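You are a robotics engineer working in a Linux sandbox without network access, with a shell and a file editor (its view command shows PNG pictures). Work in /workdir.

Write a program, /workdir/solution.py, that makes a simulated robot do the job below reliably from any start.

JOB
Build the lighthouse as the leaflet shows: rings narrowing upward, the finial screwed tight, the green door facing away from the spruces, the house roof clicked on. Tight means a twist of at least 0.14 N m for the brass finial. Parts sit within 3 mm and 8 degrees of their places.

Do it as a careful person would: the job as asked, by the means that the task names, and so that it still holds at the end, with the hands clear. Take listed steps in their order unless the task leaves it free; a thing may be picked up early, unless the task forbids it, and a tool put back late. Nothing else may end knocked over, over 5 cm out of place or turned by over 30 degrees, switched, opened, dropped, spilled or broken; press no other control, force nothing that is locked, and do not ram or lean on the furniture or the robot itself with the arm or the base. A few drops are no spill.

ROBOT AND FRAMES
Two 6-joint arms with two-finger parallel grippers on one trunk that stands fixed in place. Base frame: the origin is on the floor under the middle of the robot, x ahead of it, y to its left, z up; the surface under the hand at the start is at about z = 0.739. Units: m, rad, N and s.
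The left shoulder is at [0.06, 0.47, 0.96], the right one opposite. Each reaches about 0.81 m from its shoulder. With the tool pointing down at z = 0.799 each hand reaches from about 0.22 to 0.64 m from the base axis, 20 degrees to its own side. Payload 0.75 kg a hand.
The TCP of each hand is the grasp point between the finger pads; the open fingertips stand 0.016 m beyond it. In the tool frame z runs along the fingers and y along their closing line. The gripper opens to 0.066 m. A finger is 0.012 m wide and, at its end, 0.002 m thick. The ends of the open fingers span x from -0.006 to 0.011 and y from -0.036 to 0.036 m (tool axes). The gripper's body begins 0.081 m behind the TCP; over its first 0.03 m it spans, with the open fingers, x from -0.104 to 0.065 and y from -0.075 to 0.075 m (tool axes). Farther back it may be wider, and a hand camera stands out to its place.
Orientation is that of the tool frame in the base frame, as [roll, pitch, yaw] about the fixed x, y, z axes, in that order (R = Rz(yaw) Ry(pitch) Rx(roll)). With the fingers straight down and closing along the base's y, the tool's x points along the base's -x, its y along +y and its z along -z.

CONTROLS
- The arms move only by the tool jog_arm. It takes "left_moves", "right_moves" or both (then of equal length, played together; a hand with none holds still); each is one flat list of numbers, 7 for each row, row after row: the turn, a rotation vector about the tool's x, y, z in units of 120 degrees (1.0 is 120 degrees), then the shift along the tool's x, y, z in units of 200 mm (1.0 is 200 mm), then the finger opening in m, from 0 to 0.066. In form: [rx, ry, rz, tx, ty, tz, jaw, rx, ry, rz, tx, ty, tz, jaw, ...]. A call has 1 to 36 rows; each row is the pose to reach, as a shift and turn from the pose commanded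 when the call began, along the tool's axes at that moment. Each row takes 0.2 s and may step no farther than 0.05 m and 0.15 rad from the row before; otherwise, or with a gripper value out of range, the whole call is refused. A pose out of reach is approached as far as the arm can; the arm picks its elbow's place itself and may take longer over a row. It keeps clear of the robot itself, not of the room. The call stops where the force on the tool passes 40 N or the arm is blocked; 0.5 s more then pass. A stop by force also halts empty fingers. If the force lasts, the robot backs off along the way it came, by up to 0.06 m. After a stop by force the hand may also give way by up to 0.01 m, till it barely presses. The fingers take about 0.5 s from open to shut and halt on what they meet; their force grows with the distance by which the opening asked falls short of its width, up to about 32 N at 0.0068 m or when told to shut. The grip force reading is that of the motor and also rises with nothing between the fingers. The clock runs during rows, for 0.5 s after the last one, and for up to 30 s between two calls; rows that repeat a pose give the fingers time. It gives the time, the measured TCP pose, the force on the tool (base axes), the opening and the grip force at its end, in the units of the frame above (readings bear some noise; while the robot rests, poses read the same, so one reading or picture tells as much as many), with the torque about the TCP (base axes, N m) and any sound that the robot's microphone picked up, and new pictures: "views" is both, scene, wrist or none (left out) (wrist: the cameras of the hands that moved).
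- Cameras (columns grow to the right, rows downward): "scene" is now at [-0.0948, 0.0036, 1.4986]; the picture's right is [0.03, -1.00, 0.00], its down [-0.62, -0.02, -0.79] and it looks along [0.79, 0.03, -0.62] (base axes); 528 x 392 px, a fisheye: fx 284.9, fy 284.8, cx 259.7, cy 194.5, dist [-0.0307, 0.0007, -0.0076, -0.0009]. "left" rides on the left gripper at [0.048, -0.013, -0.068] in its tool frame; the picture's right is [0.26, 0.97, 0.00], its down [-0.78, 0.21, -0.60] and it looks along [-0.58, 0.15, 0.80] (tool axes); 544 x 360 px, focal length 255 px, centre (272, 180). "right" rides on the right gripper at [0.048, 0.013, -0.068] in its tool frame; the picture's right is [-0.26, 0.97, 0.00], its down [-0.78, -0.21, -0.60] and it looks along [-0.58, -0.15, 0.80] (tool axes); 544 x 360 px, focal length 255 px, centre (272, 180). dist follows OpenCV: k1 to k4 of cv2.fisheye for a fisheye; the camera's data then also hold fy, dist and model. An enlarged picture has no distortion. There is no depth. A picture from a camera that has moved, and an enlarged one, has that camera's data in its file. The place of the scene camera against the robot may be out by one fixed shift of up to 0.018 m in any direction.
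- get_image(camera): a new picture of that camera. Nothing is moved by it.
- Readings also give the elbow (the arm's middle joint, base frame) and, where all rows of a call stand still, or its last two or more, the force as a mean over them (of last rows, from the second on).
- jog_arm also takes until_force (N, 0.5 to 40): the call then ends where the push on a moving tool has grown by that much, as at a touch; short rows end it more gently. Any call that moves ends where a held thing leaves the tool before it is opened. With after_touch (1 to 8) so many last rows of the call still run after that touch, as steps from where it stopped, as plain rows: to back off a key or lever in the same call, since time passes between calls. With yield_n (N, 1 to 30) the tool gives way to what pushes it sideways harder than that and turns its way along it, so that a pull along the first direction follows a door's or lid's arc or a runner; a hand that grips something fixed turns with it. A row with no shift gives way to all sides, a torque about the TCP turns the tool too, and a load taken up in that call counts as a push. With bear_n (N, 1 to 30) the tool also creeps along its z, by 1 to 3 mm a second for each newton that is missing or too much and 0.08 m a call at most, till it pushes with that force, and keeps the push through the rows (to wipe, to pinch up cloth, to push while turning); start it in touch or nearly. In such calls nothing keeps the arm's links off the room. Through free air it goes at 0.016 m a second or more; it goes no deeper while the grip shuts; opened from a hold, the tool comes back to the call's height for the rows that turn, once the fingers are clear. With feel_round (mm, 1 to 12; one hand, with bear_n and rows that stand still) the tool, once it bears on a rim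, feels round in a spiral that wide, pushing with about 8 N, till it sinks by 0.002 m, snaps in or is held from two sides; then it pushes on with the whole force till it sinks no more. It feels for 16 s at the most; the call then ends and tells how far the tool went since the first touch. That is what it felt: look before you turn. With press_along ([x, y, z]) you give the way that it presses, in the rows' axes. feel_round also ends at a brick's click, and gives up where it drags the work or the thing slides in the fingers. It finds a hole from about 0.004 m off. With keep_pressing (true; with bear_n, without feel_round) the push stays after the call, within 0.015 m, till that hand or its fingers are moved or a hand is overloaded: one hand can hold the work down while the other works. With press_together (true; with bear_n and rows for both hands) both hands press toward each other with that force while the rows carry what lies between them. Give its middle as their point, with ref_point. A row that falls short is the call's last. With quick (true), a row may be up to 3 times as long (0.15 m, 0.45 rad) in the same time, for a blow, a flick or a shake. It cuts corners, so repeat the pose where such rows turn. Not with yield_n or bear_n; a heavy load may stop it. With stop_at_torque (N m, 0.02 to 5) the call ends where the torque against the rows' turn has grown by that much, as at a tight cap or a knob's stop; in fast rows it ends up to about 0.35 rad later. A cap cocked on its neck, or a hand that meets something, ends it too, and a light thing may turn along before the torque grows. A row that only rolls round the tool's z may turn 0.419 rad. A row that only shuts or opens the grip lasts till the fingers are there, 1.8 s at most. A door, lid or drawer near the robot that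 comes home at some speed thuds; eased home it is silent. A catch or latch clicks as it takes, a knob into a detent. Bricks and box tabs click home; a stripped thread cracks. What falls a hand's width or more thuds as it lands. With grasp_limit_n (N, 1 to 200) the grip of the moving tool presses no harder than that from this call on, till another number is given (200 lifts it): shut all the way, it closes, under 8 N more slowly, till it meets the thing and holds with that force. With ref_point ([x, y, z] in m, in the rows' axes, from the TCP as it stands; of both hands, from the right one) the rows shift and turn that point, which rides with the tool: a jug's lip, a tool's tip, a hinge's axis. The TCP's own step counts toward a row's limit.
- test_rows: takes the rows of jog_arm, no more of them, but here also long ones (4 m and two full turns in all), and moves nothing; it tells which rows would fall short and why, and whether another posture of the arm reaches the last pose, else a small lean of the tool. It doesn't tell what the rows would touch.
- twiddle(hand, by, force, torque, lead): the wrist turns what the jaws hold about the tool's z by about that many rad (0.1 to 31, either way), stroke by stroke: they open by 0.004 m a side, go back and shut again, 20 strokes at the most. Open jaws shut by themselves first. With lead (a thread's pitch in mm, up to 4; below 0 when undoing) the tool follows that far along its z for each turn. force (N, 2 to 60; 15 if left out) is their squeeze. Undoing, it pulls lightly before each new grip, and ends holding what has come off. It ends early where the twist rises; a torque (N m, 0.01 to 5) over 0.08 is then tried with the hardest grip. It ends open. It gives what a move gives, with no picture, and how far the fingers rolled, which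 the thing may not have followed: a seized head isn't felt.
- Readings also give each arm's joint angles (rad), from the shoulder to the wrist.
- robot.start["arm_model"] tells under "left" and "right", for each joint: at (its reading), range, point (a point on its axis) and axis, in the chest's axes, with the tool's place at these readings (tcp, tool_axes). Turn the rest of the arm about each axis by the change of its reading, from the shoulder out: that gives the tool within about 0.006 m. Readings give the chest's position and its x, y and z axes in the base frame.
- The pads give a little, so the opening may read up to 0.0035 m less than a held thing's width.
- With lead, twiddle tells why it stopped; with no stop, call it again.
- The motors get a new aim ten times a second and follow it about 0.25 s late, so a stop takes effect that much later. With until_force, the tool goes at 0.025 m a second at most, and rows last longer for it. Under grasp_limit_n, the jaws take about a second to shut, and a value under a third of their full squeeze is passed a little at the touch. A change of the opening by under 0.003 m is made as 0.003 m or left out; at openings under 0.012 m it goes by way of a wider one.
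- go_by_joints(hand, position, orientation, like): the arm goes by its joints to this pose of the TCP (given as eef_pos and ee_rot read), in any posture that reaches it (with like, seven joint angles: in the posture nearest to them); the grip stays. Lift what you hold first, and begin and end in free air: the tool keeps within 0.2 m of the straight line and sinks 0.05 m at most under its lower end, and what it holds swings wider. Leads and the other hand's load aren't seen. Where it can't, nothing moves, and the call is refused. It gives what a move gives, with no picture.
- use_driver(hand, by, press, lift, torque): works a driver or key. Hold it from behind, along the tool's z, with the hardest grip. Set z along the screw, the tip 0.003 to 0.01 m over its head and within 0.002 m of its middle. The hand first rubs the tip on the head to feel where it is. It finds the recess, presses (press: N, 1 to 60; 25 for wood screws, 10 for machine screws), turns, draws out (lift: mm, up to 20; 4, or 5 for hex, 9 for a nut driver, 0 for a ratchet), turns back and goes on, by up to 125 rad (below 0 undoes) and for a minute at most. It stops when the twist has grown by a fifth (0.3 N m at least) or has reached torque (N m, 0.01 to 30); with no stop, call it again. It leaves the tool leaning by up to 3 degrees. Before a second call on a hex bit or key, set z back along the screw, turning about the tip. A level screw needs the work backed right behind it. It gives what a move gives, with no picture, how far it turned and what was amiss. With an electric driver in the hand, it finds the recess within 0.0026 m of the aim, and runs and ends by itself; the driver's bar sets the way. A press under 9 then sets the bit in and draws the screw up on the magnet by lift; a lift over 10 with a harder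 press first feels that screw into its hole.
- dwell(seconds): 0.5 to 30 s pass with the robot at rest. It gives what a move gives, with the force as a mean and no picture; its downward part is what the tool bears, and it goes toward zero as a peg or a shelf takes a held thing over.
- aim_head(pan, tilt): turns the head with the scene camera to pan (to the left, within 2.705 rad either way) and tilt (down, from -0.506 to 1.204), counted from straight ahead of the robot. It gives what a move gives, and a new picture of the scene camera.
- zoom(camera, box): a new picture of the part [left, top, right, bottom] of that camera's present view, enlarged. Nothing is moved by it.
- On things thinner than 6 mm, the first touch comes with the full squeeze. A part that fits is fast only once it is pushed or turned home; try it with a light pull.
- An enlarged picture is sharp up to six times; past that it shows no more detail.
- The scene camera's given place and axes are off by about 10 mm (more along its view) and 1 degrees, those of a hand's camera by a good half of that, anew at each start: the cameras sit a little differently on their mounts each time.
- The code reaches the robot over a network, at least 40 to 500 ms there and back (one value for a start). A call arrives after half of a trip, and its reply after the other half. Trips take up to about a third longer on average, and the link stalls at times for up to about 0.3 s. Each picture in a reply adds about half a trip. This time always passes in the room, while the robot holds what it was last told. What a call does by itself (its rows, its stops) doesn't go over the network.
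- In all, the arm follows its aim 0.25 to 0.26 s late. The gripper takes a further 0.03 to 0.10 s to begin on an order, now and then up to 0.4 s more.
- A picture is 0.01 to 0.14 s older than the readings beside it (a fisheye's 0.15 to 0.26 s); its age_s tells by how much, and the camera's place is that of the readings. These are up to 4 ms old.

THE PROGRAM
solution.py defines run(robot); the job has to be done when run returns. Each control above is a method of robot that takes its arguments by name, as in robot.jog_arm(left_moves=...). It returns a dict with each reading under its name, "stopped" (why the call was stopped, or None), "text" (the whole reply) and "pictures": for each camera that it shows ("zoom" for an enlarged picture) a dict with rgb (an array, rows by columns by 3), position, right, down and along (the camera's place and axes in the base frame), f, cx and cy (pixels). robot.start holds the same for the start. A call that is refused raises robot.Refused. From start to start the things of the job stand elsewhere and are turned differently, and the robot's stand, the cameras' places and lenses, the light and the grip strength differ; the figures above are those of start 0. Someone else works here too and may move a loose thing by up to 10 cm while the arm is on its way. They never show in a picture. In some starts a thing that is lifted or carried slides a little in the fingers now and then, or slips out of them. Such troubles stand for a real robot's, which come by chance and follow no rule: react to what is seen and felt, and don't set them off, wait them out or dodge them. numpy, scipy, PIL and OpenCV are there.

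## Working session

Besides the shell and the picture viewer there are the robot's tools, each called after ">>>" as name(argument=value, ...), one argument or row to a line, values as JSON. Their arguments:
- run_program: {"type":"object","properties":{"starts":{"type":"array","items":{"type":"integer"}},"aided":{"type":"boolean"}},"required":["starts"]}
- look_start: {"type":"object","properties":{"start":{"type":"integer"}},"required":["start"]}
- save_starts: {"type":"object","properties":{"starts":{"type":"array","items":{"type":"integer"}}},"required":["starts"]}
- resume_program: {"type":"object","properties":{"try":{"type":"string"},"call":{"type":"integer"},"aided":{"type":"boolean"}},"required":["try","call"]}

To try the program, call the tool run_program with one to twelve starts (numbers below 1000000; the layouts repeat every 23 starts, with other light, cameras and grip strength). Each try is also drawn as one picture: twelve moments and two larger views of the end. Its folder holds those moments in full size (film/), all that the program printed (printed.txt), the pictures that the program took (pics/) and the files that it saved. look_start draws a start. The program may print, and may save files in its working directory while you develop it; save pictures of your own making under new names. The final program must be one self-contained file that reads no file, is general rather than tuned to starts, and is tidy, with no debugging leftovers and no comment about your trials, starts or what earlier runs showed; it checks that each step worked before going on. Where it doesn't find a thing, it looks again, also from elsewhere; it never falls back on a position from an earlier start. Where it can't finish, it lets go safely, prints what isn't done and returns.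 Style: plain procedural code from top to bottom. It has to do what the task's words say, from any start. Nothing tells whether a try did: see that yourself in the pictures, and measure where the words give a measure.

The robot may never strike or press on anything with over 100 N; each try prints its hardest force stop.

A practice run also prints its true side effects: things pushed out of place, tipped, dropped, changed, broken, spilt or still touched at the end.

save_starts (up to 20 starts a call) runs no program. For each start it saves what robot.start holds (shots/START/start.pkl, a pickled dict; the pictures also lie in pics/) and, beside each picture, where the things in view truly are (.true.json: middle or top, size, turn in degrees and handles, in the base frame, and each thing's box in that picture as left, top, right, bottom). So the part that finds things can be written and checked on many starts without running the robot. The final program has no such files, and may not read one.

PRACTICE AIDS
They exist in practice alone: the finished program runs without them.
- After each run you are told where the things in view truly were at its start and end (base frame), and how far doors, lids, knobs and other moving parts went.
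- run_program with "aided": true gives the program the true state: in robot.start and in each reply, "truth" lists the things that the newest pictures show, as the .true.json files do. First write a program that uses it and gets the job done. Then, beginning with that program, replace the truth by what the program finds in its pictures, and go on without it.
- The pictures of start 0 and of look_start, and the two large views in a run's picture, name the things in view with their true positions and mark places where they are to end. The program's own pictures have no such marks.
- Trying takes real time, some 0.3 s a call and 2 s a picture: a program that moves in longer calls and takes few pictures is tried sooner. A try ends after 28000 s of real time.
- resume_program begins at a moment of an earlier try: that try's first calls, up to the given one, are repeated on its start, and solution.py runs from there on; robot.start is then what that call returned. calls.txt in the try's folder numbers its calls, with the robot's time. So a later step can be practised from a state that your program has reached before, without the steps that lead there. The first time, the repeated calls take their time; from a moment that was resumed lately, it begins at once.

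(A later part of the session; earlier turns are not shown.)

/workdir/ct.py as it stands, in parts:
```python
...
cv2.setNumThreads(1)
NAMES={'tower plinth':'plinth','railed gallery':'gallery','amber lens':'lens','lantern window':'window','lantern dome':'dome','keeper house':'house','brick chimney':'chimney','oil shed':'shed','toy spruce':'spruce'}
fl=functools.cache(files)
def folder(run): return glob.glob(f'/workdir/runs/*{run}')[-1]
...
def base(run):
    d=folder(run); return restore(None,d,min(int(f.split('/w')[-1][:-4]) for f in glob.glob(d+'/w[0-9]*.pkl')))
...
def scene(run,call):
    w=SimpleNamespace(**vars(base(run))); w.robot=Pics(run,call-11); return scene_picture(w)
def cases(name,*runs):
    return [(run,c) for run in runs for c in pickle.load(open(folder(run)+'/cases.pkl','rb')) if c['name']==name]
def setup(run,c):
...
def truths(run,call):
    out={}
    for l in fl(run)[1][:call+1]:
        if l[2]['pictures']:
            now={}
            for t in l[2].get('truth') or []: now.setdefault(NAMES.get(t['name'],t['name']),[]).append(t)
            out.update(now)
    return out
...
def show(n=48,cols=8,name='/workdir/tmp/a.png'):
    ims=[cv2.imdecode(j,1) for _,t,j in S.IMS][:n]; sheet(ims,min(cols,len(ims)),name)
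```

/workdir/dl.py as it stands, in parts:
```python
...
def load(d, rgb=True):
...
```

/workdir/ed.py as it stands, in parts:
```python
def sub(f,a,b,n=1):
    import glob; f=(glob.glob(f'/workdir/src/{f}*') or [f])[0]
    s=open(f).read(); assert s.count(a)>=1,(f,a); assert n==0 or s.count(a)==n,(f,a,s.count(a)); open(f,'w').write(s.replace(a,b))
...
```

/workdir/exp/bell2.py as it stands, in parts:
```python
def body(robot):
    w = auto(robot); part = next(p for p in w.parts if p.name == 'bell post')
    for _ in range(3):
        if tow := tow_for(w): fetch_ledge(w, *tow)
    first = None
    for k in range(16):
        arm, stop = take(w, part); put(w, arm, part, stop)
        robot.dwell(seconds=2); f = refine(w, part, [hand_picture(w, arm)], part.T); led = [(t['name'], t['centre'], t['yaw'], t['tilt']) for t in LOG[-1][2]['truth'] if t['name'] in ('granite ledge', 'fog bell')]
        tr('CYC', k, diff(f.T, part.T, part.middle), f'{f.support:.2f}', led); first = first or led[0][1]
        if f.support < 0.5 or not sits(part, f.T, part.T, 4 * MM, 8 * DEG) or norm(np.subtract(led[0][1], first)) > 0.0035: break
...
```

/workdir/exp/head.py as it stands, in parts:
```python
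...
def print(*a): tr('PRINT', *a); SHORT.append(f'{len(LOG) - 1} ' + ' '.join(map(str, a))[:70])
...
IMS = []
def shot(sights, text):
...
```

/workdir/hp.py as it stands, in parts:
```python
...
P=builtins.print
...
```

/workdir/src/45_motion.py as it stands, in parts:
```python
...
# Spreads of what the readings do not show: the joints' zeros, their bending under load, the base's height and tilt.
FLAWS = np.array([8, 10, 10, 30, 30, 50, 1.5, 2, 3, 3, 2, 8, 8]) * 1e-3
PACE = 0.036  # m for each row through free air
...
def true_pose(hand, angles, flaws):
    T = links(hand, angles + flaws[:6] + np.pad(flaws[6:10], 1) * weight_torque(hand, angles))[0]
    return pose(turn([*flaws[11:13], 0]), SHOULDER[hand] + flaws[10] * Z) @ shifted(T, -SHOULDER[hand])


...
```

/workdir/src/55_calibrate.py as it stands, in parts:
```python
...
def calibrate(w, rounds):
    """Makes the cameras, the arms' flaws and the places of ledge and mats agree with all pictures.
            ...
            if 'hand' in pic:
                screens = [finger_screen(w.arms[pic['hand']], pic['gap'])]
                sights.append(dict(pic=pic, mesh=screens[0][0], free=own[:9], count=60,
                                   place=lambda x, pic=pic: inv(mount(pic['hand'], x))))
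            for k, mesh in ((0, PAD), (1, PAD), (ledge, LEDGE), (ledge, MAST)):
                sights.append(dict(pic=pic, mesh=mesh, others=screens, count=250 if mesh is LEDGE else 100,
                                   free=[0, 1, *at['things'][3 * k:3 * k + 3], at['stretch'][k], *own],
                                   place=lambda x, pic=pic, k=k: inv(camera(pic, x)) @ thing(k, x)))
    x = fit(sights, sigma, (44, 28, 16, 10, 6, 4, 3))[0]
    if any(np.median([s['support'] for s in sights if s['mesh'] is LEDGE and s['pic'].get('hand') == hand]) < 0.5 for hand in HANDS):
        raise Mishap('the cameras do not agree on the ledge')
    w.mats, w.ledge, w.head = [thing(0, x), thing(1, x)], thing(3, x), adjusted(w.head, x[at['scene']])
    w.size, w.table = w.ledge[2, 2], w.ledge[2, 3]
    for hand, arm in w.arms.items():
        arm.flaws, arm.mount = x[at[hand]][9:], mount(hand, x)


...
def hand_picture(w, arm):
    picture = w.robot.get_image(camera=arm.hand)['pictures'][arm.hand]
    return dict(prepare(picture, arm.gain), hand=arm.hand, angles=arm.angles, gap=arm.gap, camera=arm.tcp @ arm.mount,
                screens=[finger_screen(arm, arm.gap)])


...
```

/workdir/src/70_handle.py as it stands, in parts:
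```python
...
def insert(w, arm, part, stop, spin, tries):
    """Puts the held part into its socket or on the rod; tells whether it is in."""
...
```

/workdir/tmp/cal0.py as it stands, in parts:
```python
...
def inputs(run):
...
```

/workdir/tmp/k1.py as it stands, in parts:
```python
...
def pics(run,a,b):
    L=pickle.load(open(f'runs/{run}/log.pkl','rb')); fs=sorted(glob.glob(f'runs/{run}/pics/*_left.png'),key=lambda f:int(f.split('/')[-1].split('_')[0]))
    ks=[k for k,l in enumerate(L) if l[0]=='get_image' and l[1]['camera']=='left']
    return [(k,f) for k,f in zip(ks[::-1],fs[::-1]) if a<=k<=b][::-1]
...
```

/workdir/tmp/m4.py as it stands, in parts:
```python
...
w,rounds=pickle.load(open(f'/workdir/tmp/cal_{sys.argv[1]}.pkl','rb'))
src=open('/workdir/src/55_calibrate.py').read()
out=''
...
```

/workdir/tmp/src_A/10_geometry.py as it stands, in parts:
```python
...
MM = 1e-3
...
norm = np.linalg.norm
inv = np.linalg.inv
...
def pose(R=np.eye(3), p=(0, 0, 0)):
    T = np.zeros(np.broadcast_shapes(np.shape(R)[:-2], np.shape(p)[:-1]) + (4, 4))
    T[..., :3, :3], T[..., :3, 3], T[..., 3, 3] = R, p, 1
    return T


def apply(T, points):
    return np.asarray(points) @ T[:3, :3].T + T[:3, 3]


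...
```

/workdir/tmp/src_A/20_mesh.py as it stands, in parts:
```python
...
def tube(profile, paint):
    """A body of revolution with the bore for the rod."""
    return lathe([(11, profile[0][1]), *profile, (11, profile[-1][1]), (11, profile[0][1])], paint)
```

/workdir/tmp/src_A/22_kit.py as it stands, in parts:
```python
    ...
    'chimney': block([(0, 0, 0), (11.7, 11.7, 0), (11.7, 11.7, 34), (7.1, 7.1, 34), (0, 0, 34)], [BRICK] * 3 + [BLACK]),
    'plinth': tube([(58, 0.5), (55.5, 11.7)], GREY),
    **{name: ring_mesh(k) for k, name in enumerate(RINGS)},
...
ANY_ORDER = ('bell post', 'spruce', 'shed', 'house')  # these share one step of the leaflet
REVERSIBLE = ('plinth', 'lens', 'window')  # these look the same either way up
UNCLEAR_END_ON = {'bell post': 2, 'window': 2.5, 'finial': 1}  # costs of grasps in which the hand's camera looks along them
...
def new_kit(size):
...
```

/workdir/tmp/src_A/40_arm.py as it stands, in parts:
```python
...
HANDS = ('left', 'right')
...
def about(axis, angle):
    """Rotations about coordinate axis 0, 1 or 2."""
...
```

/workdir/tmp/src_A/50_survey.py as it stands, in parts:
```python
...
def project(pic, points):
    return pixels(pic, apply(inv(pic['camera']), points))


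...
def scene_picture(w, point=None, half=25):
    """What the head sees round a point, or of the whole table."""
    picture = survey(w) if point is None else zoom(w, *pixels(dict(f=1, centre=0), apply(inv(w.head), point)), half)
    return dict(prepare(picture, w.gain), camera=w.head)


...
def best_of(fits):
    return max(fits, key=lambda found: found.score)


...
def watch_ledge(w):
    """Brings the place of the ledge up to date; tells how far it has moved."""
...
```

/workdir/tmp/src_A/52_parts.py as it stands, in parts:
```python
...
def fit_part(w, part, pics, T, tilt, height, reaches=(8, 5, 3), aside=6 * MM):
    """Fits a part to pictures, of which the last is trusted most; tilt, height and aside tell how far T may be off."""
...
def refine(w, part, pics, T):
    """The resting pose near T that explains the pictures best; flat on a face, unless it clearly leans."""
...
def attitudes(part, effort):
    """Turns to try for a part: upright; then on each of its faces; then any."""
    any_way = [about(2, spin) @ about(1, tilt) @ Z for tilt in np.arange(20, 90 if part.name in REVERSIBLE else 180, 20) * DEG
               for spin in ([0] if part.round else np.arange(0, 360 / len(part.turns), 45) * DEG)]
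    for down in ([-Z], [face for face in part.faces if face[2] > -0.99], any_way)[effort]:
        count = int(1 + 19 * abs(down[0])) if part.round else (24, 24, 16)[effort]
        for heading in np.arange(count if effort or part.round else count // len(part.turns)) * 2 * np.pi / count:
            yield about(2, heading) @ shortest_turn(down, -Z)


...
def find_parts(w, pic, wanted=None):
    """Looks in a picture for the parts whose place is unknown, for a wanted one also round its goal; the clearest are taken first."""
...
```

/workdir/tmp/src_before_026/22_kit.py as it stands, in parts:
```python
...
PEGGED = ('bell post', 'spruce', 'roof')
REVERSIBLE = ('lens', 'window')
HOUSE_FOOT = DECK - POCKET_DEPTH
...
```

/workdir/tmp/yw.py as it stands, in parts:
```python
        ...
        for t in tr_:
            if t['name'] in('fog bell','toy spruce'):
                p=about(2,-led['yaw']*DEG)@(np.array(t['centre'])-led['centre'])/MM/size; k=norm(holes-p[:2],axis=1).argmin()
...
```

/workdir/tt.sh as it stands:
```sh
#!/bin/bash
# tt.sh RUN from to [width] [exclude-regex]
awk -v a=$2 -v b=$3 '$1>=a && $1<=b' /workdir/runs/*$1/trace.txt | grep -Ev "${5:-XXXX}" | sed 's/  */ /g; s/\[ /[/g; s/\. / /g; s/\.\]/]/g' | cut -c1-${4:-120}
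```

```bash
cd /workdir && cat > tmp/cal3.py <<'E'
import sys,time,copy; sys.path.insert(0,'/workdir'); sys.path.insert(0,'/workdir/tmp')
from cal0 import *
F0=S.FLAWS.copy(); f0=S.fit
WIDEF=np.array([16,10,10,45,30,50,1.5,2,3,3,2,8,8])*1e-3
def plain(R): return lambda s,sig: f0(s,sig,R)
VAR={'old':(F0,plain((44,28,16,10,6,4,3))),'prior':(WIDEF,plain((44,28,16,10,6,4,3))),'long':(WIDEF,plain((70,56,44,35,28,21,16,10,6,4,3)))}
exec(open('/workdir/tmp/cal3v.py').read())
for run in sys.argv[3:]:
    w0,rounds0=inputs(run); b=base(run); rng=np.random.default_rng(int(run.split('start')[1]))
    for trial in range(int(sys.argv[2])):
        new={h:rng.normal(0,[26,14,14,70,40,70])*1e-3 if trial or '1022' not in run else b.arms[h].flaws[:6] for h in HANDS}; out=''
        for name in sys.argv[1].split(','):
            S.FLAWS,how=VAR[name]; K=[]
            S.fit=lambda s,sig,*a:(K.append(s),how(s,sig) if how else f0(s,sig,*a))[1]
            w=SimpleNamespace(**vars(w0)); w.arms={h:SimpleNamespace(**vars(a)) for h,a in w0.arms.items()}
            rounds=[(L,[dict(p,angles=p['angles']+b.arms[p['hand']].flaws[:6]-new[p['hand']]) if 'hand' in p else p for p in pics]) for L,pics in rounds0]
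            t=time.time()
            try:
                S.calibrate(w,rounds)
                e=[max(norm((inv(w.ledge)@true_pose(h,p['angles'],w.arms[h].flaws)-inv(b.ledge)@true_pose(h,q['angles'],b.arms[h].flaws))[:3,3]) for p,q in zip(pics[1:9],pics0[1:9]))/MM for h,(_,pics),(_,pics0) in zip(HANDS,rounds,rounds0)]
                out+=f' {name} {e[0]:3.0f}{e[1]:3.0f}'
            except Mishap: out+=f' {name} REJECT'
            out+=f' ({time.time()-t:.0f}s)'; S.fit=f0
        print(run[9:],[int(norm(new[h])*1e3) for h in HANDS],out,flush=True)
E
echo > tmp/cal3v.py
(timeout 560 python tmp/cal3.py old,prior,long 5 051_start1022 048_start25 > tmp/c1.txt 2>&1 & timeout 560 python tmp/cal3.py old,prior,long 5 048_start27 048_start64 > tmp/c2.txt 2>&1; wait); cat tmp/c1.txt tmp/c2.txt | tail -24 | cut -c1-150
```

```text
Traceback (most recent call last):
  File "/workdir/tmp/cal3.py", line 24, in <module>
    print(run[9:],[int(norm(new[h])*1e3) for h in HANDS],out,flush=True)
    ~~~~~^^^^^^^^^^^^^^^^^^^^^^^^^^^^^^^^^^^^^^^^^^^^^^^^^^^^^^^^^^^^^^^
TypeError: print() got an unexpected keyword argument 'flush'
Traceback (most recent call last):
  File "/workdir/tmp/cal3.py", line 24, in <module>
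    print(run[9:],[int(norm(new[h])*1e3) for h in HANDS],out,flush=True)
    ~~~~~^^^^^^^^^^^^^^^^^^^^^^^^^^^^^^^^^^^^^^^^^^^^^^^^^^^^^^^^^^^^^^^
TypeError: print() got an unexpected keyword argument 'flush'
```

```bash
cd /workdir && sed -i 's/^        print(run/        P(run/' tmp/cal3.py
(timeout 560 python tmp/cal3.py old,prior,long 5 051_start1022 048_start25 > tmp/c1.txt 2>&1 & timeout 560 python tmp/cal3.py old,prior,long 5 048_start27 048_start64 > tmp/c2.txt 2>&1; wait); cat tmp/c1.txt tmp/c2.txt | tail -24 | cut -c1-150
```

```text
1022 [152, 49]  old REJECT (13s) prior REJECT (13s) long   3  2 (24s)
1022 [58, 101]  old   3  2 (14s) prior   3  2 (16s) long   3  2 (25s)
1022 [113, 66]  old   3  2 (14s) prior   3  2 (14s) long   3  2 (23s)
1022 [90, 29]  old   3  2 (13s) prior   3  2 (14s) long   3  2 (22s)
1022 [143, 73]  old   3  2 (14s) prior   3  2 (14s) long   3  2 (22s)
25 [172, 143]  old   0  0 (15s) prior   0  0 (14s) long   0  0 (23s)
25 [107, 58]  old   0  0 (14s) prior   0  0 (14s) long   0  0 (23s)
25 [107, 50]  old   0  0 (17s) prior   0  0 (14s) long   0  0 (24s)
25 [68, 120]  old   0  0 (13s) prior   0  0 (14s) long   0  0 (22s)
25 [109, 80]  old   0  0 (14s) prior   0  0 (15s) long   0  0 (22s)
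27 [91, 125]  old   0  0 (13s) prior   0  0 (13s) long   0  0 (25s)
27 [159, 94]  old   0  0 (14s) prior   0  0 (15s) long   0  0 (24s)
27 [73, 80]  old   0  0 (14s) prior   0  0 (14s) long   0  0 (23s)
27 [101, 101]  old   0  0 (12s) prior   0  0 (14s) long   0  0 (22s)
27 [68, 65]  old   0  0 (14s) prior   0  0 (13s) long   0  0 (23s)
64 [113, 76]  old   0  0 (14s) prior   0  0 (15s) long   0  0 (23s)
64 [88, 73]  old   0  0 (15s) prior   0  0 (14s) long   0  0 (23s)
64 [116, 128]  old   0  0 (16s) prior   0  0 (14s) long   0  0 (24s)
64 [129, 223]  old   0  0 (14s) prior   0  0 (14s) long   0  0 (24s)
64 [78, 71]  old   0  0 (13s) prior   0  0 (15s) long   0  0 (23s)
```

```bash
cd /workdir && python - <<'E'
from ed import *
if '(44, 28, 16, 10, 6, 4, 3)' in open('src/55_calibrate.py').read():
    sub('55_cal','(44, 28, 16, 10, 6, 4, 3)','(70, 56, 44, 35, 28, 21, 16, 10, 6, 4, 3)')
    sub('45_motion','np.array([8, 10, 10, 30, 30, 50,','np.array([16, 10, 10, 45, 30, 50,')
E
./mk.sh full; cat fin.py; python - <<'E'
import pickle
L=pickle.load(open('/workdir/runs/048_start25/log.pkl','rb'))
print([l[2]['truth'] for l in L if l[2].get('truth')][0][1])
E
```

```text
import sys,pickle,glob,numpy as np
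# fin.py RUNPREFIX : last true poses relative to the ledge (aided runs); prints only oddities
for d in sorted(glob.glob(f'/workdir/runs/{sys.argv[1]}*')):
    L=pickle.load(open(d+'/log.pkl','rb')); T={}
    for l in L:
        if l[2]['pictures']:
            for t in l[2].get('truth') or []: T[t['name']]=t
    print(d.split('/')[-1],[(n,t['tilt']) for n,t in T.items() if t['tilt']>2])
{'name': 'tower plinth', 'centre': [0.452, 0.216, 0.768], 'size': [0.057, 0.057, 0.012], 'yaw': -95.0, 'tilt': 0, 'foot_top_z': [0.762, 0.774]}
```

```bash
cd /workdir && grep -c "70, 56, 44" src/55_calibrate.py; cat > aud.py <<'E'
import sys,pickle,glob,numpy as np
# aud.py RUNPREFIX.. : last true pose of each part relative to the ledge in the same picture; prints oddities
AT={'fog bell':[(-63,-56.6)],'keeper house':[(11,-26.6)],'house roof':[(11,-26.6)],'brick chimney':[(11,-26.6)],'oil shed':[(87,-38.6)],'toy spruce':[(11,59.4),(59,57.4),(99,23.4)]}
N={'keeper house':360,'house roof':180,'brick chimney':90,'oil shed':180}; H={}; rows=[]
for d in sorted(sum((glob.glob(f'/workdir/runs/{a}*') for a in sys.argv[1:]),[])):
    L=pickle.load(open(d+'/log.pkl','rb')); T={}; led=None
    for i,l in enumerate(L):
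        if l[2]['pictures']:
            tr=l[2].get('truth') or []; led=next((t for t in tr if t['name']=='granite ledge'),led)
            for t in tr:
                if t is not led and led: T[t['name']]=(t,led,i)
    R={}
    for n,(t,led,i) in T.items():
        s=led['size'][0]/258; a=np.radians(led['yaw']); c=np.subtract(t['centre'],led['centre'])[:2]/s; c=np.array([[np.cos(a),np.sin(a)],[-np.sin(a),np.cos(a)]])@c
        e=min(np.linalg.norm(c-p) for p in AT.get('house roof' if 'roof' in n else n,[(-79,31.4)])); z=(t['foot_top_z'][0]-led['foot_top_z'][0])/s; m=N.get('house roof' if 'roof' in n else n)
        if e<30: R[n]=(e,z,t['tilt'],m and (t['yaw']-led['yaw']+m/2)%m-m/2); H.setdefault(n,[]).append(z)
    rows.append((d.split('/')[-1].replace('start',''),R))
for d,R in rows: print(d,len(R),[(n,round(e),round(z-np.median(H[n]),1),t,y) for n,(e,z,t,y) in R.items() if e>3 or abs(z-np.median(H[n]))>2 or t>4 or y and abs(y)>4])
print({n:len(v) for n,v in H.items()})
E
python aud.py 027 030 031 048 | sed 's/np.float64//g' | cut -c1-420
```

```text
1
027_24 15 []
027_26 15 []
027_29 2 []
027_33 15 [('keeper house', 1, (-0.2), 0, -180.0)]
030_37 15 [('amber lens', 1, (0.4), 180, None)]
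030_40 11 []
030_41 13 [('tower plinth', 2, (-0.7), 180, None)]
030_43 15 []
030_44 15 []
030_45 15 []
031_35 15 []
031_36 15 [('amber lens', 1, (-0.2), 180, None)]
031_38 15 []
031_39 15 []
031_42 0 []
031_63 15 []
048_25 15 []
048_27 15 []
048_32 15 []
048_52 15 []
048_64 15 [('tower plinth', 1, (-0.7), 180, None)]
048_65 15 []
{'tower plinth': 20, 'large red ring': 20, 'large white ring': 20, 'medium red ring': 20, 'medium white ring': 20, 'small red ring': 20, 'small white ring': 20, 'railed gallery': 19, 'amber lens': 19, 'lantern window': 19, 'lantern dome': 19, 'keeper house': 20, 'brick chimney': 19, 'oil shed': 21, 'toy spruce': 20}
```

```bash
cd /workdir; cat > tmp/pl1.py <<'E'
import sys; sys.path.insert(0,'/workdir')
from ct import *
out={}
for d in sorted(glob.glob('/workdir/runs/0[1-5]*/log.pkl')):
    st=int(d.split('start')[1].split('/')[0])
    if st in out or int(d.split('/')[3][:3]) not in (19,20,21,27,28,29,30,31,48,51): continue
    L=pickle.load(open(d,'rb')); T={}
    for l in L[:20]:
        for t in l[2].get('truth') or []: T.setdefault(t['name'],t['tilt'])
    out[st]=[T.get(n) for n in ('tower plinth','amber lens','lantern window')]
P({k:out[k] for k in sorted(out,key=lambda k:(k%23,k))})
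ims=[]
for run in ('048_start64','030_start41','048_start25','048_start27'):
    F,L=fl(run); tx=open(folder(run)+'/trace.txt').read().split('\n'); i=next(k for k,l in enumerate(tx) if '===== plinth' in l); j=next(k for k in range(i,len(tx)) if 'confirm True' in tx[k]); b=int(tx[j].split()[0])
    ks=[k for k in sorted(F) if int(tx[i].split()[0])<k<=b]; P(run,ks); row=[]
    for k in (ks[-4],ks[-3],ks[-1]):
        im=cv2.imread(F[k]); 
        if 'zoom' in F[k]: h=im.shape[0]; im=im[h*7//20:h*13//20,h*7//20:h*13//20]
        row.append(cv2.resize(im,(im.shape[1]*300//im.shape[0],300),interpolation=cv2.INTER_CUBIC))
    ims.append(np.hstack(row))
W=min(i.shape[1] for i in ims); cv2.imwrite('/workdir/tmp/a.png',np.vstack([i[:,:W] for i in ims]))
E
python tmp/pl1.py 2>&1 | tail -8 | cut -c1-1500
```

```text
{0: [32, 0, 0], 1: [0, 0, 0], 24: [0, 0, 0], 2: [0, 0, 0], 25: [0, 0, 0], 3: [0, 0, 0], 26: [0, 0, 0], 4: [0, 0, 0], 27: [0, 0, 0], 5: [22, 0, 0], 6: [0, 0, 0], 29: [0, 0, 0], 52: [0, 0, 0], 1018: [0, 0, 0], 7: [0, 0, 0], 1019: [0, 0, 0], 8: [0, 0, 0], 9: [0, 0, 0], 32: [0, 0, 0], 10: [21, 0, 0], 33: [21, 0, 0], 1022: [21, 0, 0], 11: [0, 0, 0], 1023: [0, 0, 0], 12: [0, 0, 0], 35: [0, 0, 0], 13: [0, 90, 0], 36: [0, 90, 0], 14: [0, 180, 0], 37: [0, 180, 0], 15: [0, 0, 0], 38: [0, 0, 0], 16: [0, 0, 90], 39: [0, 0, 90], 17: [0, 0, 0], 40: [0, 0, 0], 63: [0, 0, 0], 18: [39, 0, 0], 41: [39, 0, 0], 64: [39, 0, 0], 19: [38, 0, 0], 42: [38, 0, 0], 65: [38, 0, 0], 20: [28, 0, 0], 43: [28, 0, 0], 21: [0, 0, 0], 44: [0, 0, 0], 22: [0, 0, 0], 45: [0, 0, 0]}
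048_start64 [465, 468, 479, 481, 497, 500, 501]
030_start41 [446, 457, 466, 472, 473, 474, 475, 476, 477, 478, 479, 480, 481, 482, 483, 484, 486, 497, 499, 514, 517, 518]
048_start25 [489, 499, 501, 519, 522, 523]
048_start27 [428, 438, 440, 455, 458, 459]
```

View /workdir/tmp/a.png

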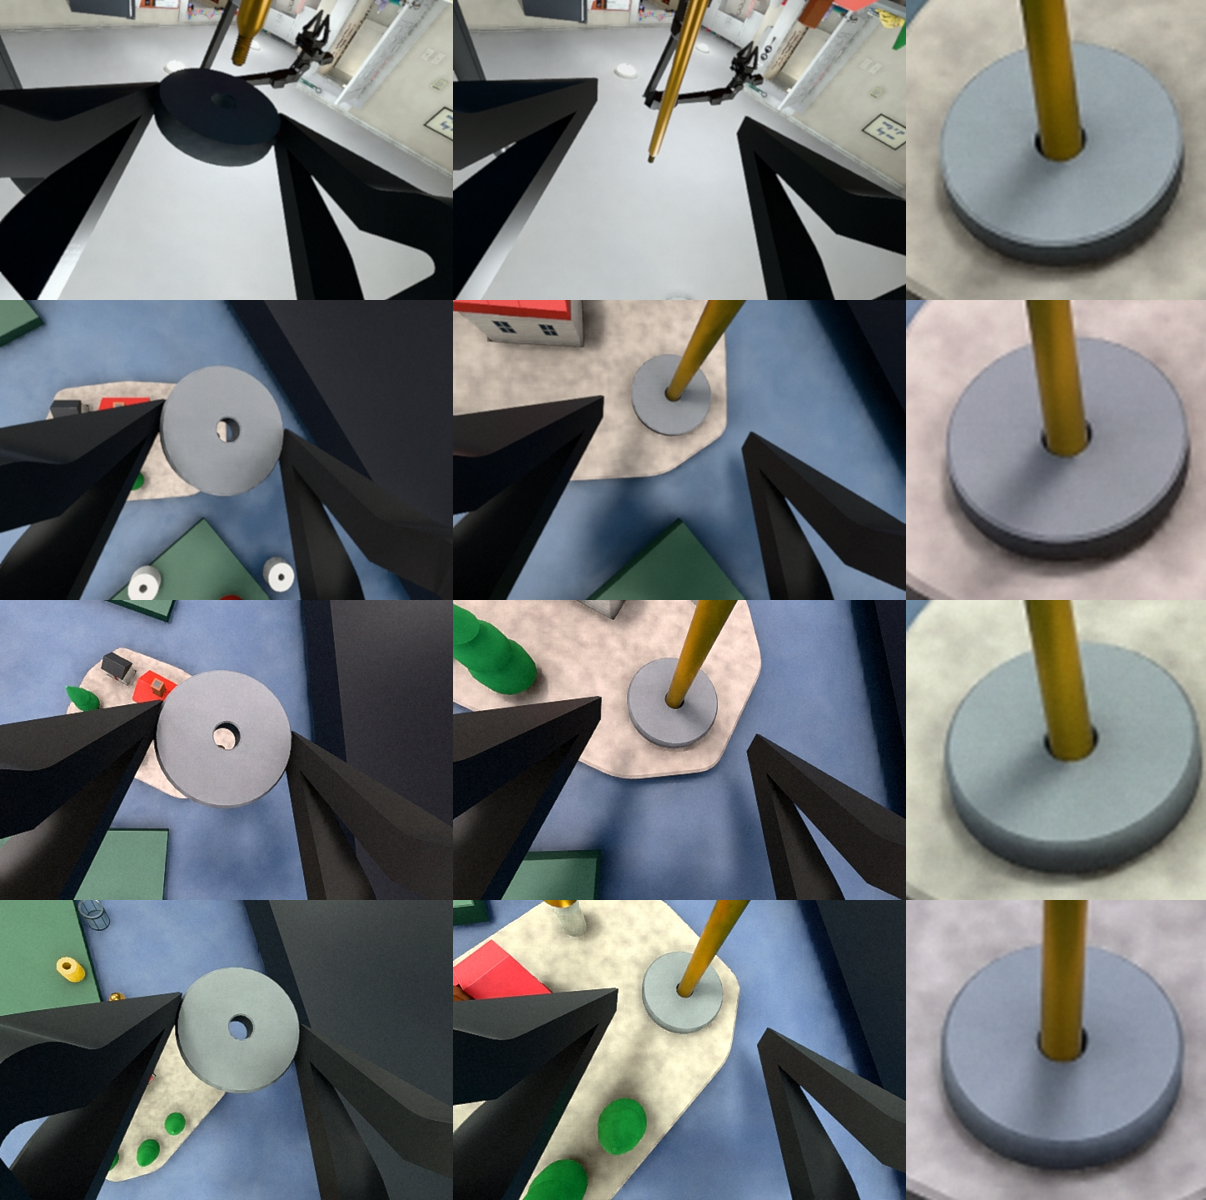

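```bash
cd /workdir; grep -h "found plinth" runs/048_start64/trace.txt runs/030_start41/trace.txt runs/048_start65/trace.txt runs/030_start43/trace.txt| cut -c1-100; ./tt.sh 048_start64 460 501 140 | grep -v "  on \| appr\|seat\|grip\| on " | head -16; echo;  ./tt.sh 030_start41 440 518 160 | grep -v "  on \| appr\|seat\| on " | head -30; python - <<'E'
import pickle
for run,a,b in (('048_start64',0,502),('030_start41',0,519)):
    L=pickle.load(open(f'/workdir/runs/{run}/log.pkl','rb')); last=None
    for i,l in enumerate(L[:b]):
        for t in l[2].get('truth') or []:
            if t['name']=='tower plinth' and (t['centre'],t['tilt'])!=last: last=(t['centre'],t['tilt']); print(i,*last)
E
python cp.py 048_start64 2 544 465 468
```

```text
84 found plinth [395.3 152.7 759.3] tilt 141 0.77
86 found plinth [393.7 151.9 760. ] tilt 141 0.78
484 found plinth [355.9 226.5 749. ] tilt 35 0.86
86 found plinth [414.8 169.  757.5] tilt 42 0.88
86 found plinth [433.3 246.6 758. ] tilt 30 0.80
463 sits True [0.1 -1.1 0.3] [0 1 1.5]
463 confirm True [0.92, 0.86]
463 ===== plinth 1003s
463 plan plinth 11.3 g0.5l-60>90G100
465 inspect [1.2 -2.5 2 ] [0.7 -0.1 -0.1] 0.34 tilt 141
465 sits True [1.2 -2.5 2 ] [0.7 -0.1 -0.1]
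465 plan plinth 8.9 g0.5l43>-97G100
468 inspect [0.5 0.1 -0.9] [-0.3 -1.3 0.6] 0.68 tilt 141
468 plan plinth 9.0 g0.5l44>-97G100
479 inhand [0.5 0.3 -0.1] [0.1 0.2 0.6] 0.50
481 inhand [-0.2 0 0.1] [0.1 -0.1 0.8] 0.50
481 enter q [-0.49, 0.68, 1.66, -1.63, 1.69, 2.33] give 0.94
495 ~ jog_arm heard: thud
501 sits True [-0.2 0.3 -0.1] [-3.7 -5.2 90.4]
501 confirm True [0.0, 0.82]
501 ===== large red ring 1084s

444 sits True [0.1 0.2 -1.3] [-0.1 -0.9 1 ]
444 confirm True [0.88, 0.85]
444 ===== plinth 875s
444 plan plinth 9.0 g0.5l45>-97G100
446 inspect [0.5 -0.1 2 ] [1.5 -1.7 1.4] 0.69 tilt 140
446 plan plinth 8.7 g0.1l44>-97G100
452 grip 0.0 () gap 51.9 off [1.3 -0.2 -0.2] F [-2 1.5 1.8]
457 inhand [-1.6 -0.6 -1.3] [0 6.1 0.3] 0.41
458 enter q [-0.66, 0.48, 1.7, -0.0, 0.96, -0.14] give 0.68
461 let go [0.5 -1 2 ] rot [-0.2 0 -0.2] F [-0.3 -1 5.6] M [0.09, 0.14, 0.03] roll 0.031 gap 51.9 grip 32.1
463 grip 0.066 () gap 65.9 off [0.1 -0.3 -0.1] F [0.8 -0.7 1.3]
464 --- try 2 plinth
464 plan plinth 3.0 g0.0l39>-68G10
466 inspect [-8.8 1.3 0 ] [-2.6 -3.3 -0 ] 0.00 tilt 99
466 PRINT plinth: it is not where it was
472 --- try 3 plinth
484 found plinth [355.9 226.5 749 ] tilt 35 0.86
484 plan plinth 2.0 g0.1l19>45G10
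486 inspect [0.1 -1.5 -0.2] [-0.9 1.6 2.6] 0.72 tilt 33
486 plan plinth 2.1 g0.1l20>45G10
493 grip 0.0 () gap 53.4 off [0.5 0.7 -0 ] F [0.5 -0.7 -0.1]
497 inhand [-0.6 -0.8 1.1] [0.7 1.6 0.7] 0.76
499 inhand [-0.3 -0 -0 ] [0.5 1.6 0.5] 0.76
499 enter q [-0.65, 0.46, 1.38, -0.76, 1.46, -1.32] give 0.88
509 grip 0.0 (8,) gap 53.8 off [-0.5 -0.4 1.2] F [1 -0.7 1.2]
510 let go [0.6 -0.9 1.5] rot [0.1 0.1 0.4] F [-3.1 2.8 0.9] M [-0.01, 0.1, -0.06] roll -0.002 gap 53.8 grip 7.1
512 grip 0.066 () gap 65.5 off [0.3 0.4 -0.1] F [-1.9 1.4 -0.2]
518 sits True [-0.3 0 0.5] [-3.8 -4 76.7]
518 confirm True [0.69, 0.8]
518 ===== large red ring 1008s
0 [0.396, 0.155, 0.755] 39
474 [0.399, 0.154, 0.755] 39
475 [0.395, 0.154, 0.766] 39
476 [0.396, 0.153, 0.792] 39
477 [0.274, 0.112, 1.092] 168
478 [0.325, 0.09, 1.008] 177
480 [0.351, 0.076, 0.968] 178
482 [0.351, 0.075, 0.955] 179
483 [0.351, 0.075, 0.948] 179
484 [0.351, 0.075, 0.943] 179
485 [0.35, 0.075, 0.943] 179
486 [0.351, 0.075, 0.94] 179
487 [0.351, 0.074, 0.939] 179
489 [0.351, 0.075, 0.936] 179
491 [0.351, 0.075, 0.933] 179
492 [0.351, 0.075, 0.932] 179
493 [0.351, 0.075, 0.864] 179
495 [0.352, 0.075, 0.76] 180
0 [0.396, 0.155, 0.755] 39
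452 [0.397, 0.154, 0.755] 39
453 [0.399, 0.154, 0.769] 39
454 [0.397, 0.153, 0.793] 39
455 [0.311, 0.09, 1.013] 178
456 [0.311, 0.09, 1.012] 178
458 [0.404, 0.202, 0.81] 81
459 [0.404, 0.199, 0.786] 82
460 [0.403, 0.2, 0.778] 81
463 [0.366, 0.226, 0.757] 142
464 [0.357, 0.225, 0.751] 152
493 [0.356, 0.225, 0.751] 152
494 [0.359, 0.223, 0.767] 151
495 [0.357, 0.224, 0.791] 151
496 [0.316, 0.095, 1.006] 169
498 [0.34, 0.078, 0.972] 170
500 [0.338, 0.078, 0.954] 171
501 [0.339, 0.077, 0.948] 171
502 [0.339, 0.077, 0.943] 171
503 [0.338, 0.077, 0.941] 171
504 [0.339, 0.077, 0.94] 172
505 [0.339, 0.077, 0.938] 172
506 [0.339, 0.077, 0.936] 172
507 [0.339, 0.077, 0.935] 172
508 [0.339, 0.077, 0.933] 172
509 [0.339, 0.076, 0.932] 171
510 [0.34, 0.076, 0.777] 179
512 [0.34, 0.076, 0.76] 180
```

View /workdir/tmp/a.png

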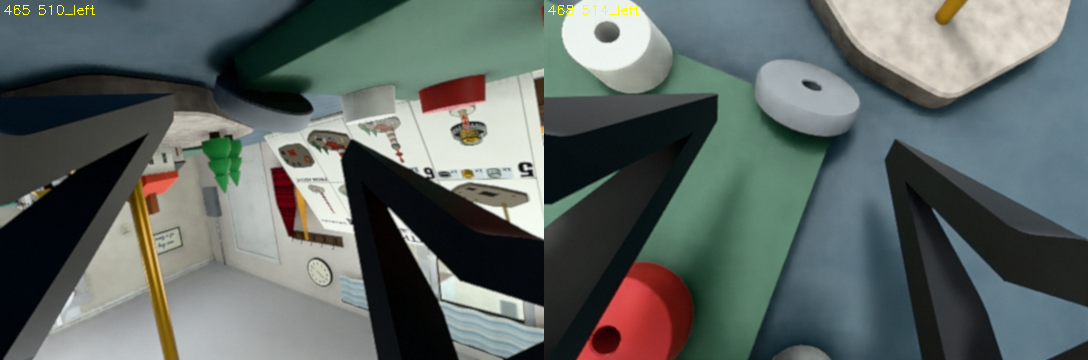

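```bash
cd /workdir && python - <<'E'
from ed import *
if 'about(1, tilt) @ Z for' in open('src/52_parts.py').read(): sub('52_parts','about(1, tilt) @ Z for','about(1, tilt) @ -Z for')
E
./mk.sh full; cat > tmp/pl2.py <<'E'
import sys; sys.path.insert(0,'/workdir')
from ct import *
out=[]
for run in sys.argv[2:]:
    for name in ('inspect','confirm'):
        for _,c in cases(name,run):
            if c['part']!=8: continue
            try:
                w,arm,part=setup(run,c)
                if name=='inspect':
                    pics=[*part.seen,hand_picture(w,arm)]; f=refine(w,part,pics,part.T)
                    if f.support<0.45: continue
                    part.T=f.T
                else:
                    pics=[hand_picture(w,arm)]; watch_ledge(w); pics.append(scene_picture(w,apply(part.T,part.middle)))
                tilt=truths(run,w.robot.k)['plinth'][0]['tilt']; T=part.T
                if T[2,2]<0: T=T@pose(about(0,np.pi),2*part.middle)
                small=[]
                for p in pics:
                    p={k:v for k,v in p.items() if isinstance(k,str) and k!='tone'}
                    if p['rgb'].shape[1]>1500:
                        u=np.maximum(np.int32(project(p,T[:3,3]))-130,0); p['rgb']=p['rgb'][u[1]:u[1]+260,u[0]:u[0]+260].copy(); p['centre']=p['centre']-u
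                    p['rgb']=np.float16(p['rgb']); small.append(p)
                w.robot=w.reply=w.lens=w.furniture=None
                for p in w.parts: p.seen=[]; p.found=p.grasps=p.widths=p.costs=p.openings=None
                out.append(dict(run=run.replace('start',''),call=c['call'],name=name,w=w,pics=small,T=T,tilt=tilt))
            except Exception as x: P(run,c['call'],name,repr(x)[:80])
    base.cache_clear(); fl.cache_clear()
pickle.dump(out,open(f'/workdir/tmp/pl{sys.argv[1]}.pkl','wb')); P(len(out))
E
R=($(ls runs/0{19,20,21,27,30,31,48}_*/cases.pkl | sed 's#runs/##;s#/cases.pkl##'))
(python tmp/pl2.py a ${R[@]:0:17} 2>&1 | tail -3 & python tmp/pl2.py b ${R[@]:17} 2>&1 | tail -3; wait)
cat > tmp/pl3.py <<'E'
import sys; sys.path.insert(0,'/workdir')
from ct import *
D=sum((pickle.load(open(f'/workdir/tmp/pl{k}.pkl','rb')) for k in 'ab'),[])
for d in D:
    for p in d['pics']: p['rgb']=np.float32(p['rgb'])
def flip(part,T): return T@pose(about(0,np.pi),2*part.middle)
def test(mesh=None):
    R={}
    for d in D:
        w=d['w']; part=w.parts[8]
        if mesh: part.mesh=dict(mesh,V=mesh['V']*w.size)
        lean=d['T'][2,2]<0.98; a=(0.15 if lean else 1e-4,MM) if d['name']=='inspect' else (0.06,5*MM,(8,5,3),0.27*MM)
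        for key,pics in [(d['name'],d['pics'])]+[('head',d['pics'][:1])]*(d['name']=='inspect' and len(d['pics'])>1):
            f,g=(fit_part(w,part,pics,T,*a) for T in (d['T'],flip(part,d['T'])))
            R.setdefault((key,'lean' if lean else 'flat','UP' if d['tilt']<90 else 'DOWN'),[]).append(round((f.score-g.score)/MM))
    for k in sorted(R): P(k,sorted(R[k]))
if __name__=='__main__': test()
E
python tmp/pl3.py 2>&1 | tail -12
```

```text
34
32
('confirm', 'flat', 'DOWN') [-26, -1]
('confirm', 'flat', 'UP') [27, 29, 35, 37, 42, 42, 45, 46, 47, 48, 50, 53, 53, 59, 60, 60, 61, 64, 65, 66, 66, 66, 66, 66, 68, 70, 72, 73, 81]
('head', 'flat', 'UP') [30, 33, 34, 35, 37, 38, 38, 45, 47, 49, 54, 57, 59, 59, 64, 65, 66, 66, 72, 72, 73, 75, 77, 79, 79, 88]
('head', 'lean', 'DOWN') [17]
('head', 'lean', 'UP') [9, 17, 24, 36, 47, 51, 65, 66]
('inspect', 'flat', 'UP') [-4, 3, 11, 50, 60, 60, 66, 68, 71, 74, 75, 75, 77, 77, 78, 78, 78, 82, 82, 86, 93, 104, 108, 111, 119, 137]
('inspect', 'lean', 'DOWN') [-32]
('inspect', 'lean', 'UP') [18, 31, 54, 55, 66, 93, 110, 119]
```

```bash
cd /workdir && cat > tmp/pl4.py <<'E'
import sys; sys.path.insert(0,'/workdir/tmp')
from pl3 import *
V={'a':[(56.5,0),(58,1),(55.5,11.7)],'b':[(58,0.8),(56,11.8)],'c':[(56.5,0),(58,1),(56,11.8)],'d':[(58,1),(55.5,11.7)]}
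for k in sys.argv[1]: P(V[k]); test(tube(V[k],GREY))
E
(python tmp/pl4.py ab > tmp/c1.txt 2>&1 & python tmp/pl4.py cd > tmp/c2.txt 2>&1; wait); cat tmp/c1.txt tmp/c2.txt | cut -c1-70; cat tmp/det2.py
```

```text
[(56.5, 0), (58, 1), (55.5, 11.7)]
('confirm', 'flat', 'DOWN') [-44, -10]
('confirm', 'flat', 'UP') [8, 8, 16, 18, 20, 21, 23, 24, 24, 24, 25, 2
('head', 'flat', 'UP') [10, 17, 21, 22, 23, 26, 26, 28, 30, 31, 33, 36
('head', 'lean', 'DOWN') [38]
('head', 'lean', 'UP') [-2, 4, 28, 30, 34, 40, 42, 49]
('inspect', 'flat', 'UP') [-19, -18, -13, -8, -6, -2, -1, 1, 6, 6, 10,
('inspect', 'lean', 'DOWN') [0]
('inspect', 'lean', 'UP') [11, 15, 22, 37, 37, 44, 57, 64]
[(58, 0.8), (56, 11.8)]
('confirm', 'flat', 'DOWN') [-19, 1]
('confirm', 'flat', 'UP') [15, 18, 19, 20, 21, 22, 30, 36, 43, 44, 44,
('head', 'flat', 'UP') [34, 34, 38, 40, 45, 49, 50, 52, 54, 54, 54, 55
('head', 'lean', 'DOWN') [21]
('head', 'lean', 'UP') [12, 15, 27, 34, 43, 43, 65, 69]
('inspect', 'flat', 'UP') [1, 11, 33, 44, 46, 50, 58, 66, 69, 73, 76, 
('inspect', 'lean', 'DOWN') [-23]
('inspect', 'lean', 'UP') [24, 40, 47, 47, 68, 82, 114, 117]
[(56.5, 0), (58, 1), (56, 11.8)]
('confirm', 'flat', 'DOWN') [-37, -10]
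('confirm', 'flat', 'UP') [-3, 4, 5, 7, 7, 11, 13, 14, 14, 15, 16, 17,
('head', 'flat', 'UP') [14, 19, 24, 25, 27, 27, 28, 30, 30, 31, 32, 33
('head', 'lean', 'DOWN') [42]
('head', 'lean', 'UP') [1, 7, 20, 23, 30, 38, 39, 41]
('inspect', 'flat', 'UP') [-12, -10, -4, -3, 0, 3, 8, 9, 10, 11, 12, 1
('inspect', 'lean', 'DOWN') [12]
('inspect', 'lean', 'UP') [7, 7, 13, 31, 32, 37, 41, 49]
[(58, 1), (55.5, 11.7)]
('confirm', 'flat', 'DOWN') [-34, -5]
('confirm', 'flat', 'UP') [25, 34, 35, 36, 37, 37, 40, 41, 41, 43, 43,
('head', 'flat', 'UP') [43, 44, 46, 47, 49, 50, 50, 51, 55, 56, 59, 62
('head', 'lean', 'DOWN') [18]
('head', 'lean', 'UP') [19, 25, 27, 37, 52, 53, 75, 81]
('inspect', 'flat', 'UP') [1, 25, 50, 60, 63, 64, 69, 72, 73, 74, 74, 
('inspect', 'lean', 'DOWN') [-34]
('inspect', 'lean', 'UP') [12, 56, 57, 62, 62, 102, 116, 135]
# head detection on the mosaic of a run, against truth
import sys,time,resource; sys.path.insert(0,'/workdir')
from ct import *
run=sys.argv[1]; d=folder(run); k=min(int(f.split('/w')[-1][:-4]) for f in glob.glob(d+'/w[0-9]*.pkl'))
w=base(run); pic=scene(run,k); old=[(p.name,p.T) for p in w.parts]; w.parts=new_kit(w.size); t=time.time(); S.find_parts(w,pic); out=[]
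for q in w.parts:
    if q.T is None: out.append(f'{q.name} MISSING'); continue
    e=error(run,k,w,q,q.T) if 'truth' in fl(run)[1][0][2] else None
    if e is not None and (norm(e[:3])>6 or 12<abs(e[3]) and not (abs(e[3])>168 and q.name in ('lens',)) or abs(e[4])>6): out.append(f'{q.name} {np.round(e).astype(int).tolist()}')
    if e is None and min([norm((T-q.T)[:3,3]) for n,T in old if n==q.name and T is not None]+[1])>.004: out.append(f'{q.name} changed')
    if q.found.support<.72: out.append(f'({q.name} {q.found.support:.2f})')
P(run,f'{time.time()-t:.0f}s {resource.getrusage(0).ru_maxrss//1024}MB mean {np.mean([q.found.support for q in w.parts if q.T is not None]):.3f}',*out)
```

```bash
cd /workdir && python - <<'E'
from ed import *
if '(58, 0.5)' in open('src/22_kit.py').read():
    sub('22_kit',"(58, 0.5)","(58, 1)")
    sub('22_kit',"REVERSIBLE = ('plinth', 'lens', 'window')","REVERSIBLE = ('lens', 'window')")
E
./mk.sh full
ls runs/0{19,20,21,27,28,29,30,31,48,51}_*/cases.pkl | sed 's#runs/##;s#/cases.pkl##' | timeout 570 xargs -P2 -I{} sh -c 'python tmp/det2.py {} 2>&1 | tail -1' > tmp/det_all.txt; wc -l tmp/det_all.txt; sed -E 's/_start/_/; s/ [0-9]+s [0-9]+MB mean [0-9.]+//' tmp/det_all.txt | awk 'NF>1' | cut -c1-170
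```

```text
40 tmp/det_all.txt
020_2 bell post changed
020_4 spruce changed
021_10 house [0, -1, 0, 0, -180]
027_29 shed [-10, 4, 1, 4, 0] large red ring [-9, 0, 0, 5, 0] medium red ring [-16, 0, 0, 1, 0] small red ring [-21, -1, 0, 0, 0] small white ring [-8, 0, -1, 0, 0] galle
027_33 house [0, -1, -1, 0, 180] roof changed
028_13 (spruce 0.71)
028_16 plinth [1, 0, -2, 176, 0]
028_20 bell post changed spruce changed shed [6, 0, -1, 0, 1] large white ring [-20, -9, 16, 0, 0] small red ring [-5, 5, 1, -1, 0]
030_37 spruce [1, 0, 1, -19, 0]
030_43 shed [7, -1, -1, 0, 1] large white ring [-6, -2, -1, 0, 0] small red ring [-7, 1, 0, 0, 0]
030_44 medium red ring [-16, -7, 15, 0, 0]
031_38 large white ring [6, -3, 0, 0, 0]
031_39 plinth [1, 0, -1, 176, 0]
```

```bash
cd /workdir && cat > tmp/pl5.py <<'E'
import sys; sys.path.insert(0,'/workdir')
from ct import *
for run in ('028_start16','031_start39'):
    d=folder(run); k=min(int(f.split('/w')[-1][:-4]) for f in glob.glob(d+'/w[0-9]*.pkl'))
    w=base(run); pic=scene(run,k); w.parts=new_kit(w.size); f0=S.fit_part; K=[]
    def f(w,part,*a,**kw):
        r=f0(w,part,*a,**kw)
        if part.name=='plinth' and r.support>.55: K.append((sys._getframe(2).f_code.co_name[:6],a[2],r))
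        return r
    S.fit_part=f; S.find_parts(w,pic); S.fit_part=f0
    P(run,[(n,t,round(np.degrees(np.arccos(np.clip(r.T[2,2],-1,1)))),round(float(r.support),2),round(r.score/MM)) for n,t,r in K])
    if run[-2:]=='16': S.IMS.clear(); keep=[]
    S.IMS.clear()
    for up in (1,-1):
        r=best_of(r for _,_,r in K if r.T[2,2]*up>0); S.shot(r.sights,f'{up} {r.support:.2f} {r.score/MM:.0f}')
    keep+=S.IMS
S.IMS[:]=keep; show(cols=4); im=cv2.imread('/workdir/tmp/a.png'); cv2.imwrite('/workdir/tmp/a.png',cv2.resize(im,None,fx=1.5,fy=1.5,interpolation=cv2.INTER_CUBIC))
E
python tmp/pl5.py 2>&1 | tail -4 | cut -c1-900
```

```text
028_start16 [('find_p', 0.2, 1, 0.71, 81), ('best_o', 0.15, 2, 0.7, 79), ('best_o', 0.15, 1, 0.7, 78), ('<genex', 0.15, 176, 0.77, 72), ('best_o', 0.0001, 0, 0.69, 75), ('best_o', 0.0001, 0, 0.69, 75), ('find_p', 0.2, 176, 0.78, 79), ('find_p', 0.2, 176, 0.78, 79), ('find_p', 0.2, 177, 0.78, 78), ('best_o', 0.15, 2, 0.7, 79), ('best_o', 0.15, 1, 0.7, 78), ('<genex', 0.15, 176, 0.77, 72), ('best_o', 0.0001, 0, 0.69, 75), ('best_o', 0.0001, 0, 0.69, 75), ('best_o', 0.15, 176, 0.75, 69), ('best_o', 0.15, 176, 0.75, 69), ('<genex', 0.15, 2, 0.7, 77), ('best_o', 0.0001, 0, 0.69, 76), ('best_o', 0.0001, 0, 0.69, 76), ('best_o', 0.15, 176, 0.76, 72), ('best_o', 0.15, 176, 0.76, 72), ('<genex', 0.15, 2, 0.7, 77), ('best_o', 0.0001, 180, 0.61, 23), ('best_o', 0.0001, 180, 0.61, 23)]
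031_start39 [('find_p', 0.2, 1, 0.7, 77), ('best_o', 0.15, 1, 0.7, 78), ('best_o', 0.15, 1, 0.7, 78), ('<genex', 0.15, 176, 0.76, 74), ('best_o', 0.0001, 0, 0.7, 75), ('best_o', 0.0001, 0, 0.7, 75), ('find_p', 0.2, 176, 0.8, 83), ('find_p', 0.2, 176, 0.8, 83), ('find_p', 0.2, 176, 0.8, 84), ('best_o', 0.15, 176, 0.75, 71), ('best_o', 0.15, 176, 0.76, 73), ('<genex', 0.15, 1, 0.71, 79), ('best_o', 0.0001, 0, 0.7, 73), ('best_o', 0.0001, 0, 0.7, 73), ('best_o', 0.15, 176, 0.77, 74), ('best_o', 0.15, 176, 0.77, 74), ('<genex', 0.15, 1, 0.69, 74), ('best_o', 0.0001, 180, 0.63, 35), ('best_o', 0.0001, 180, 0.56, 17)]
```

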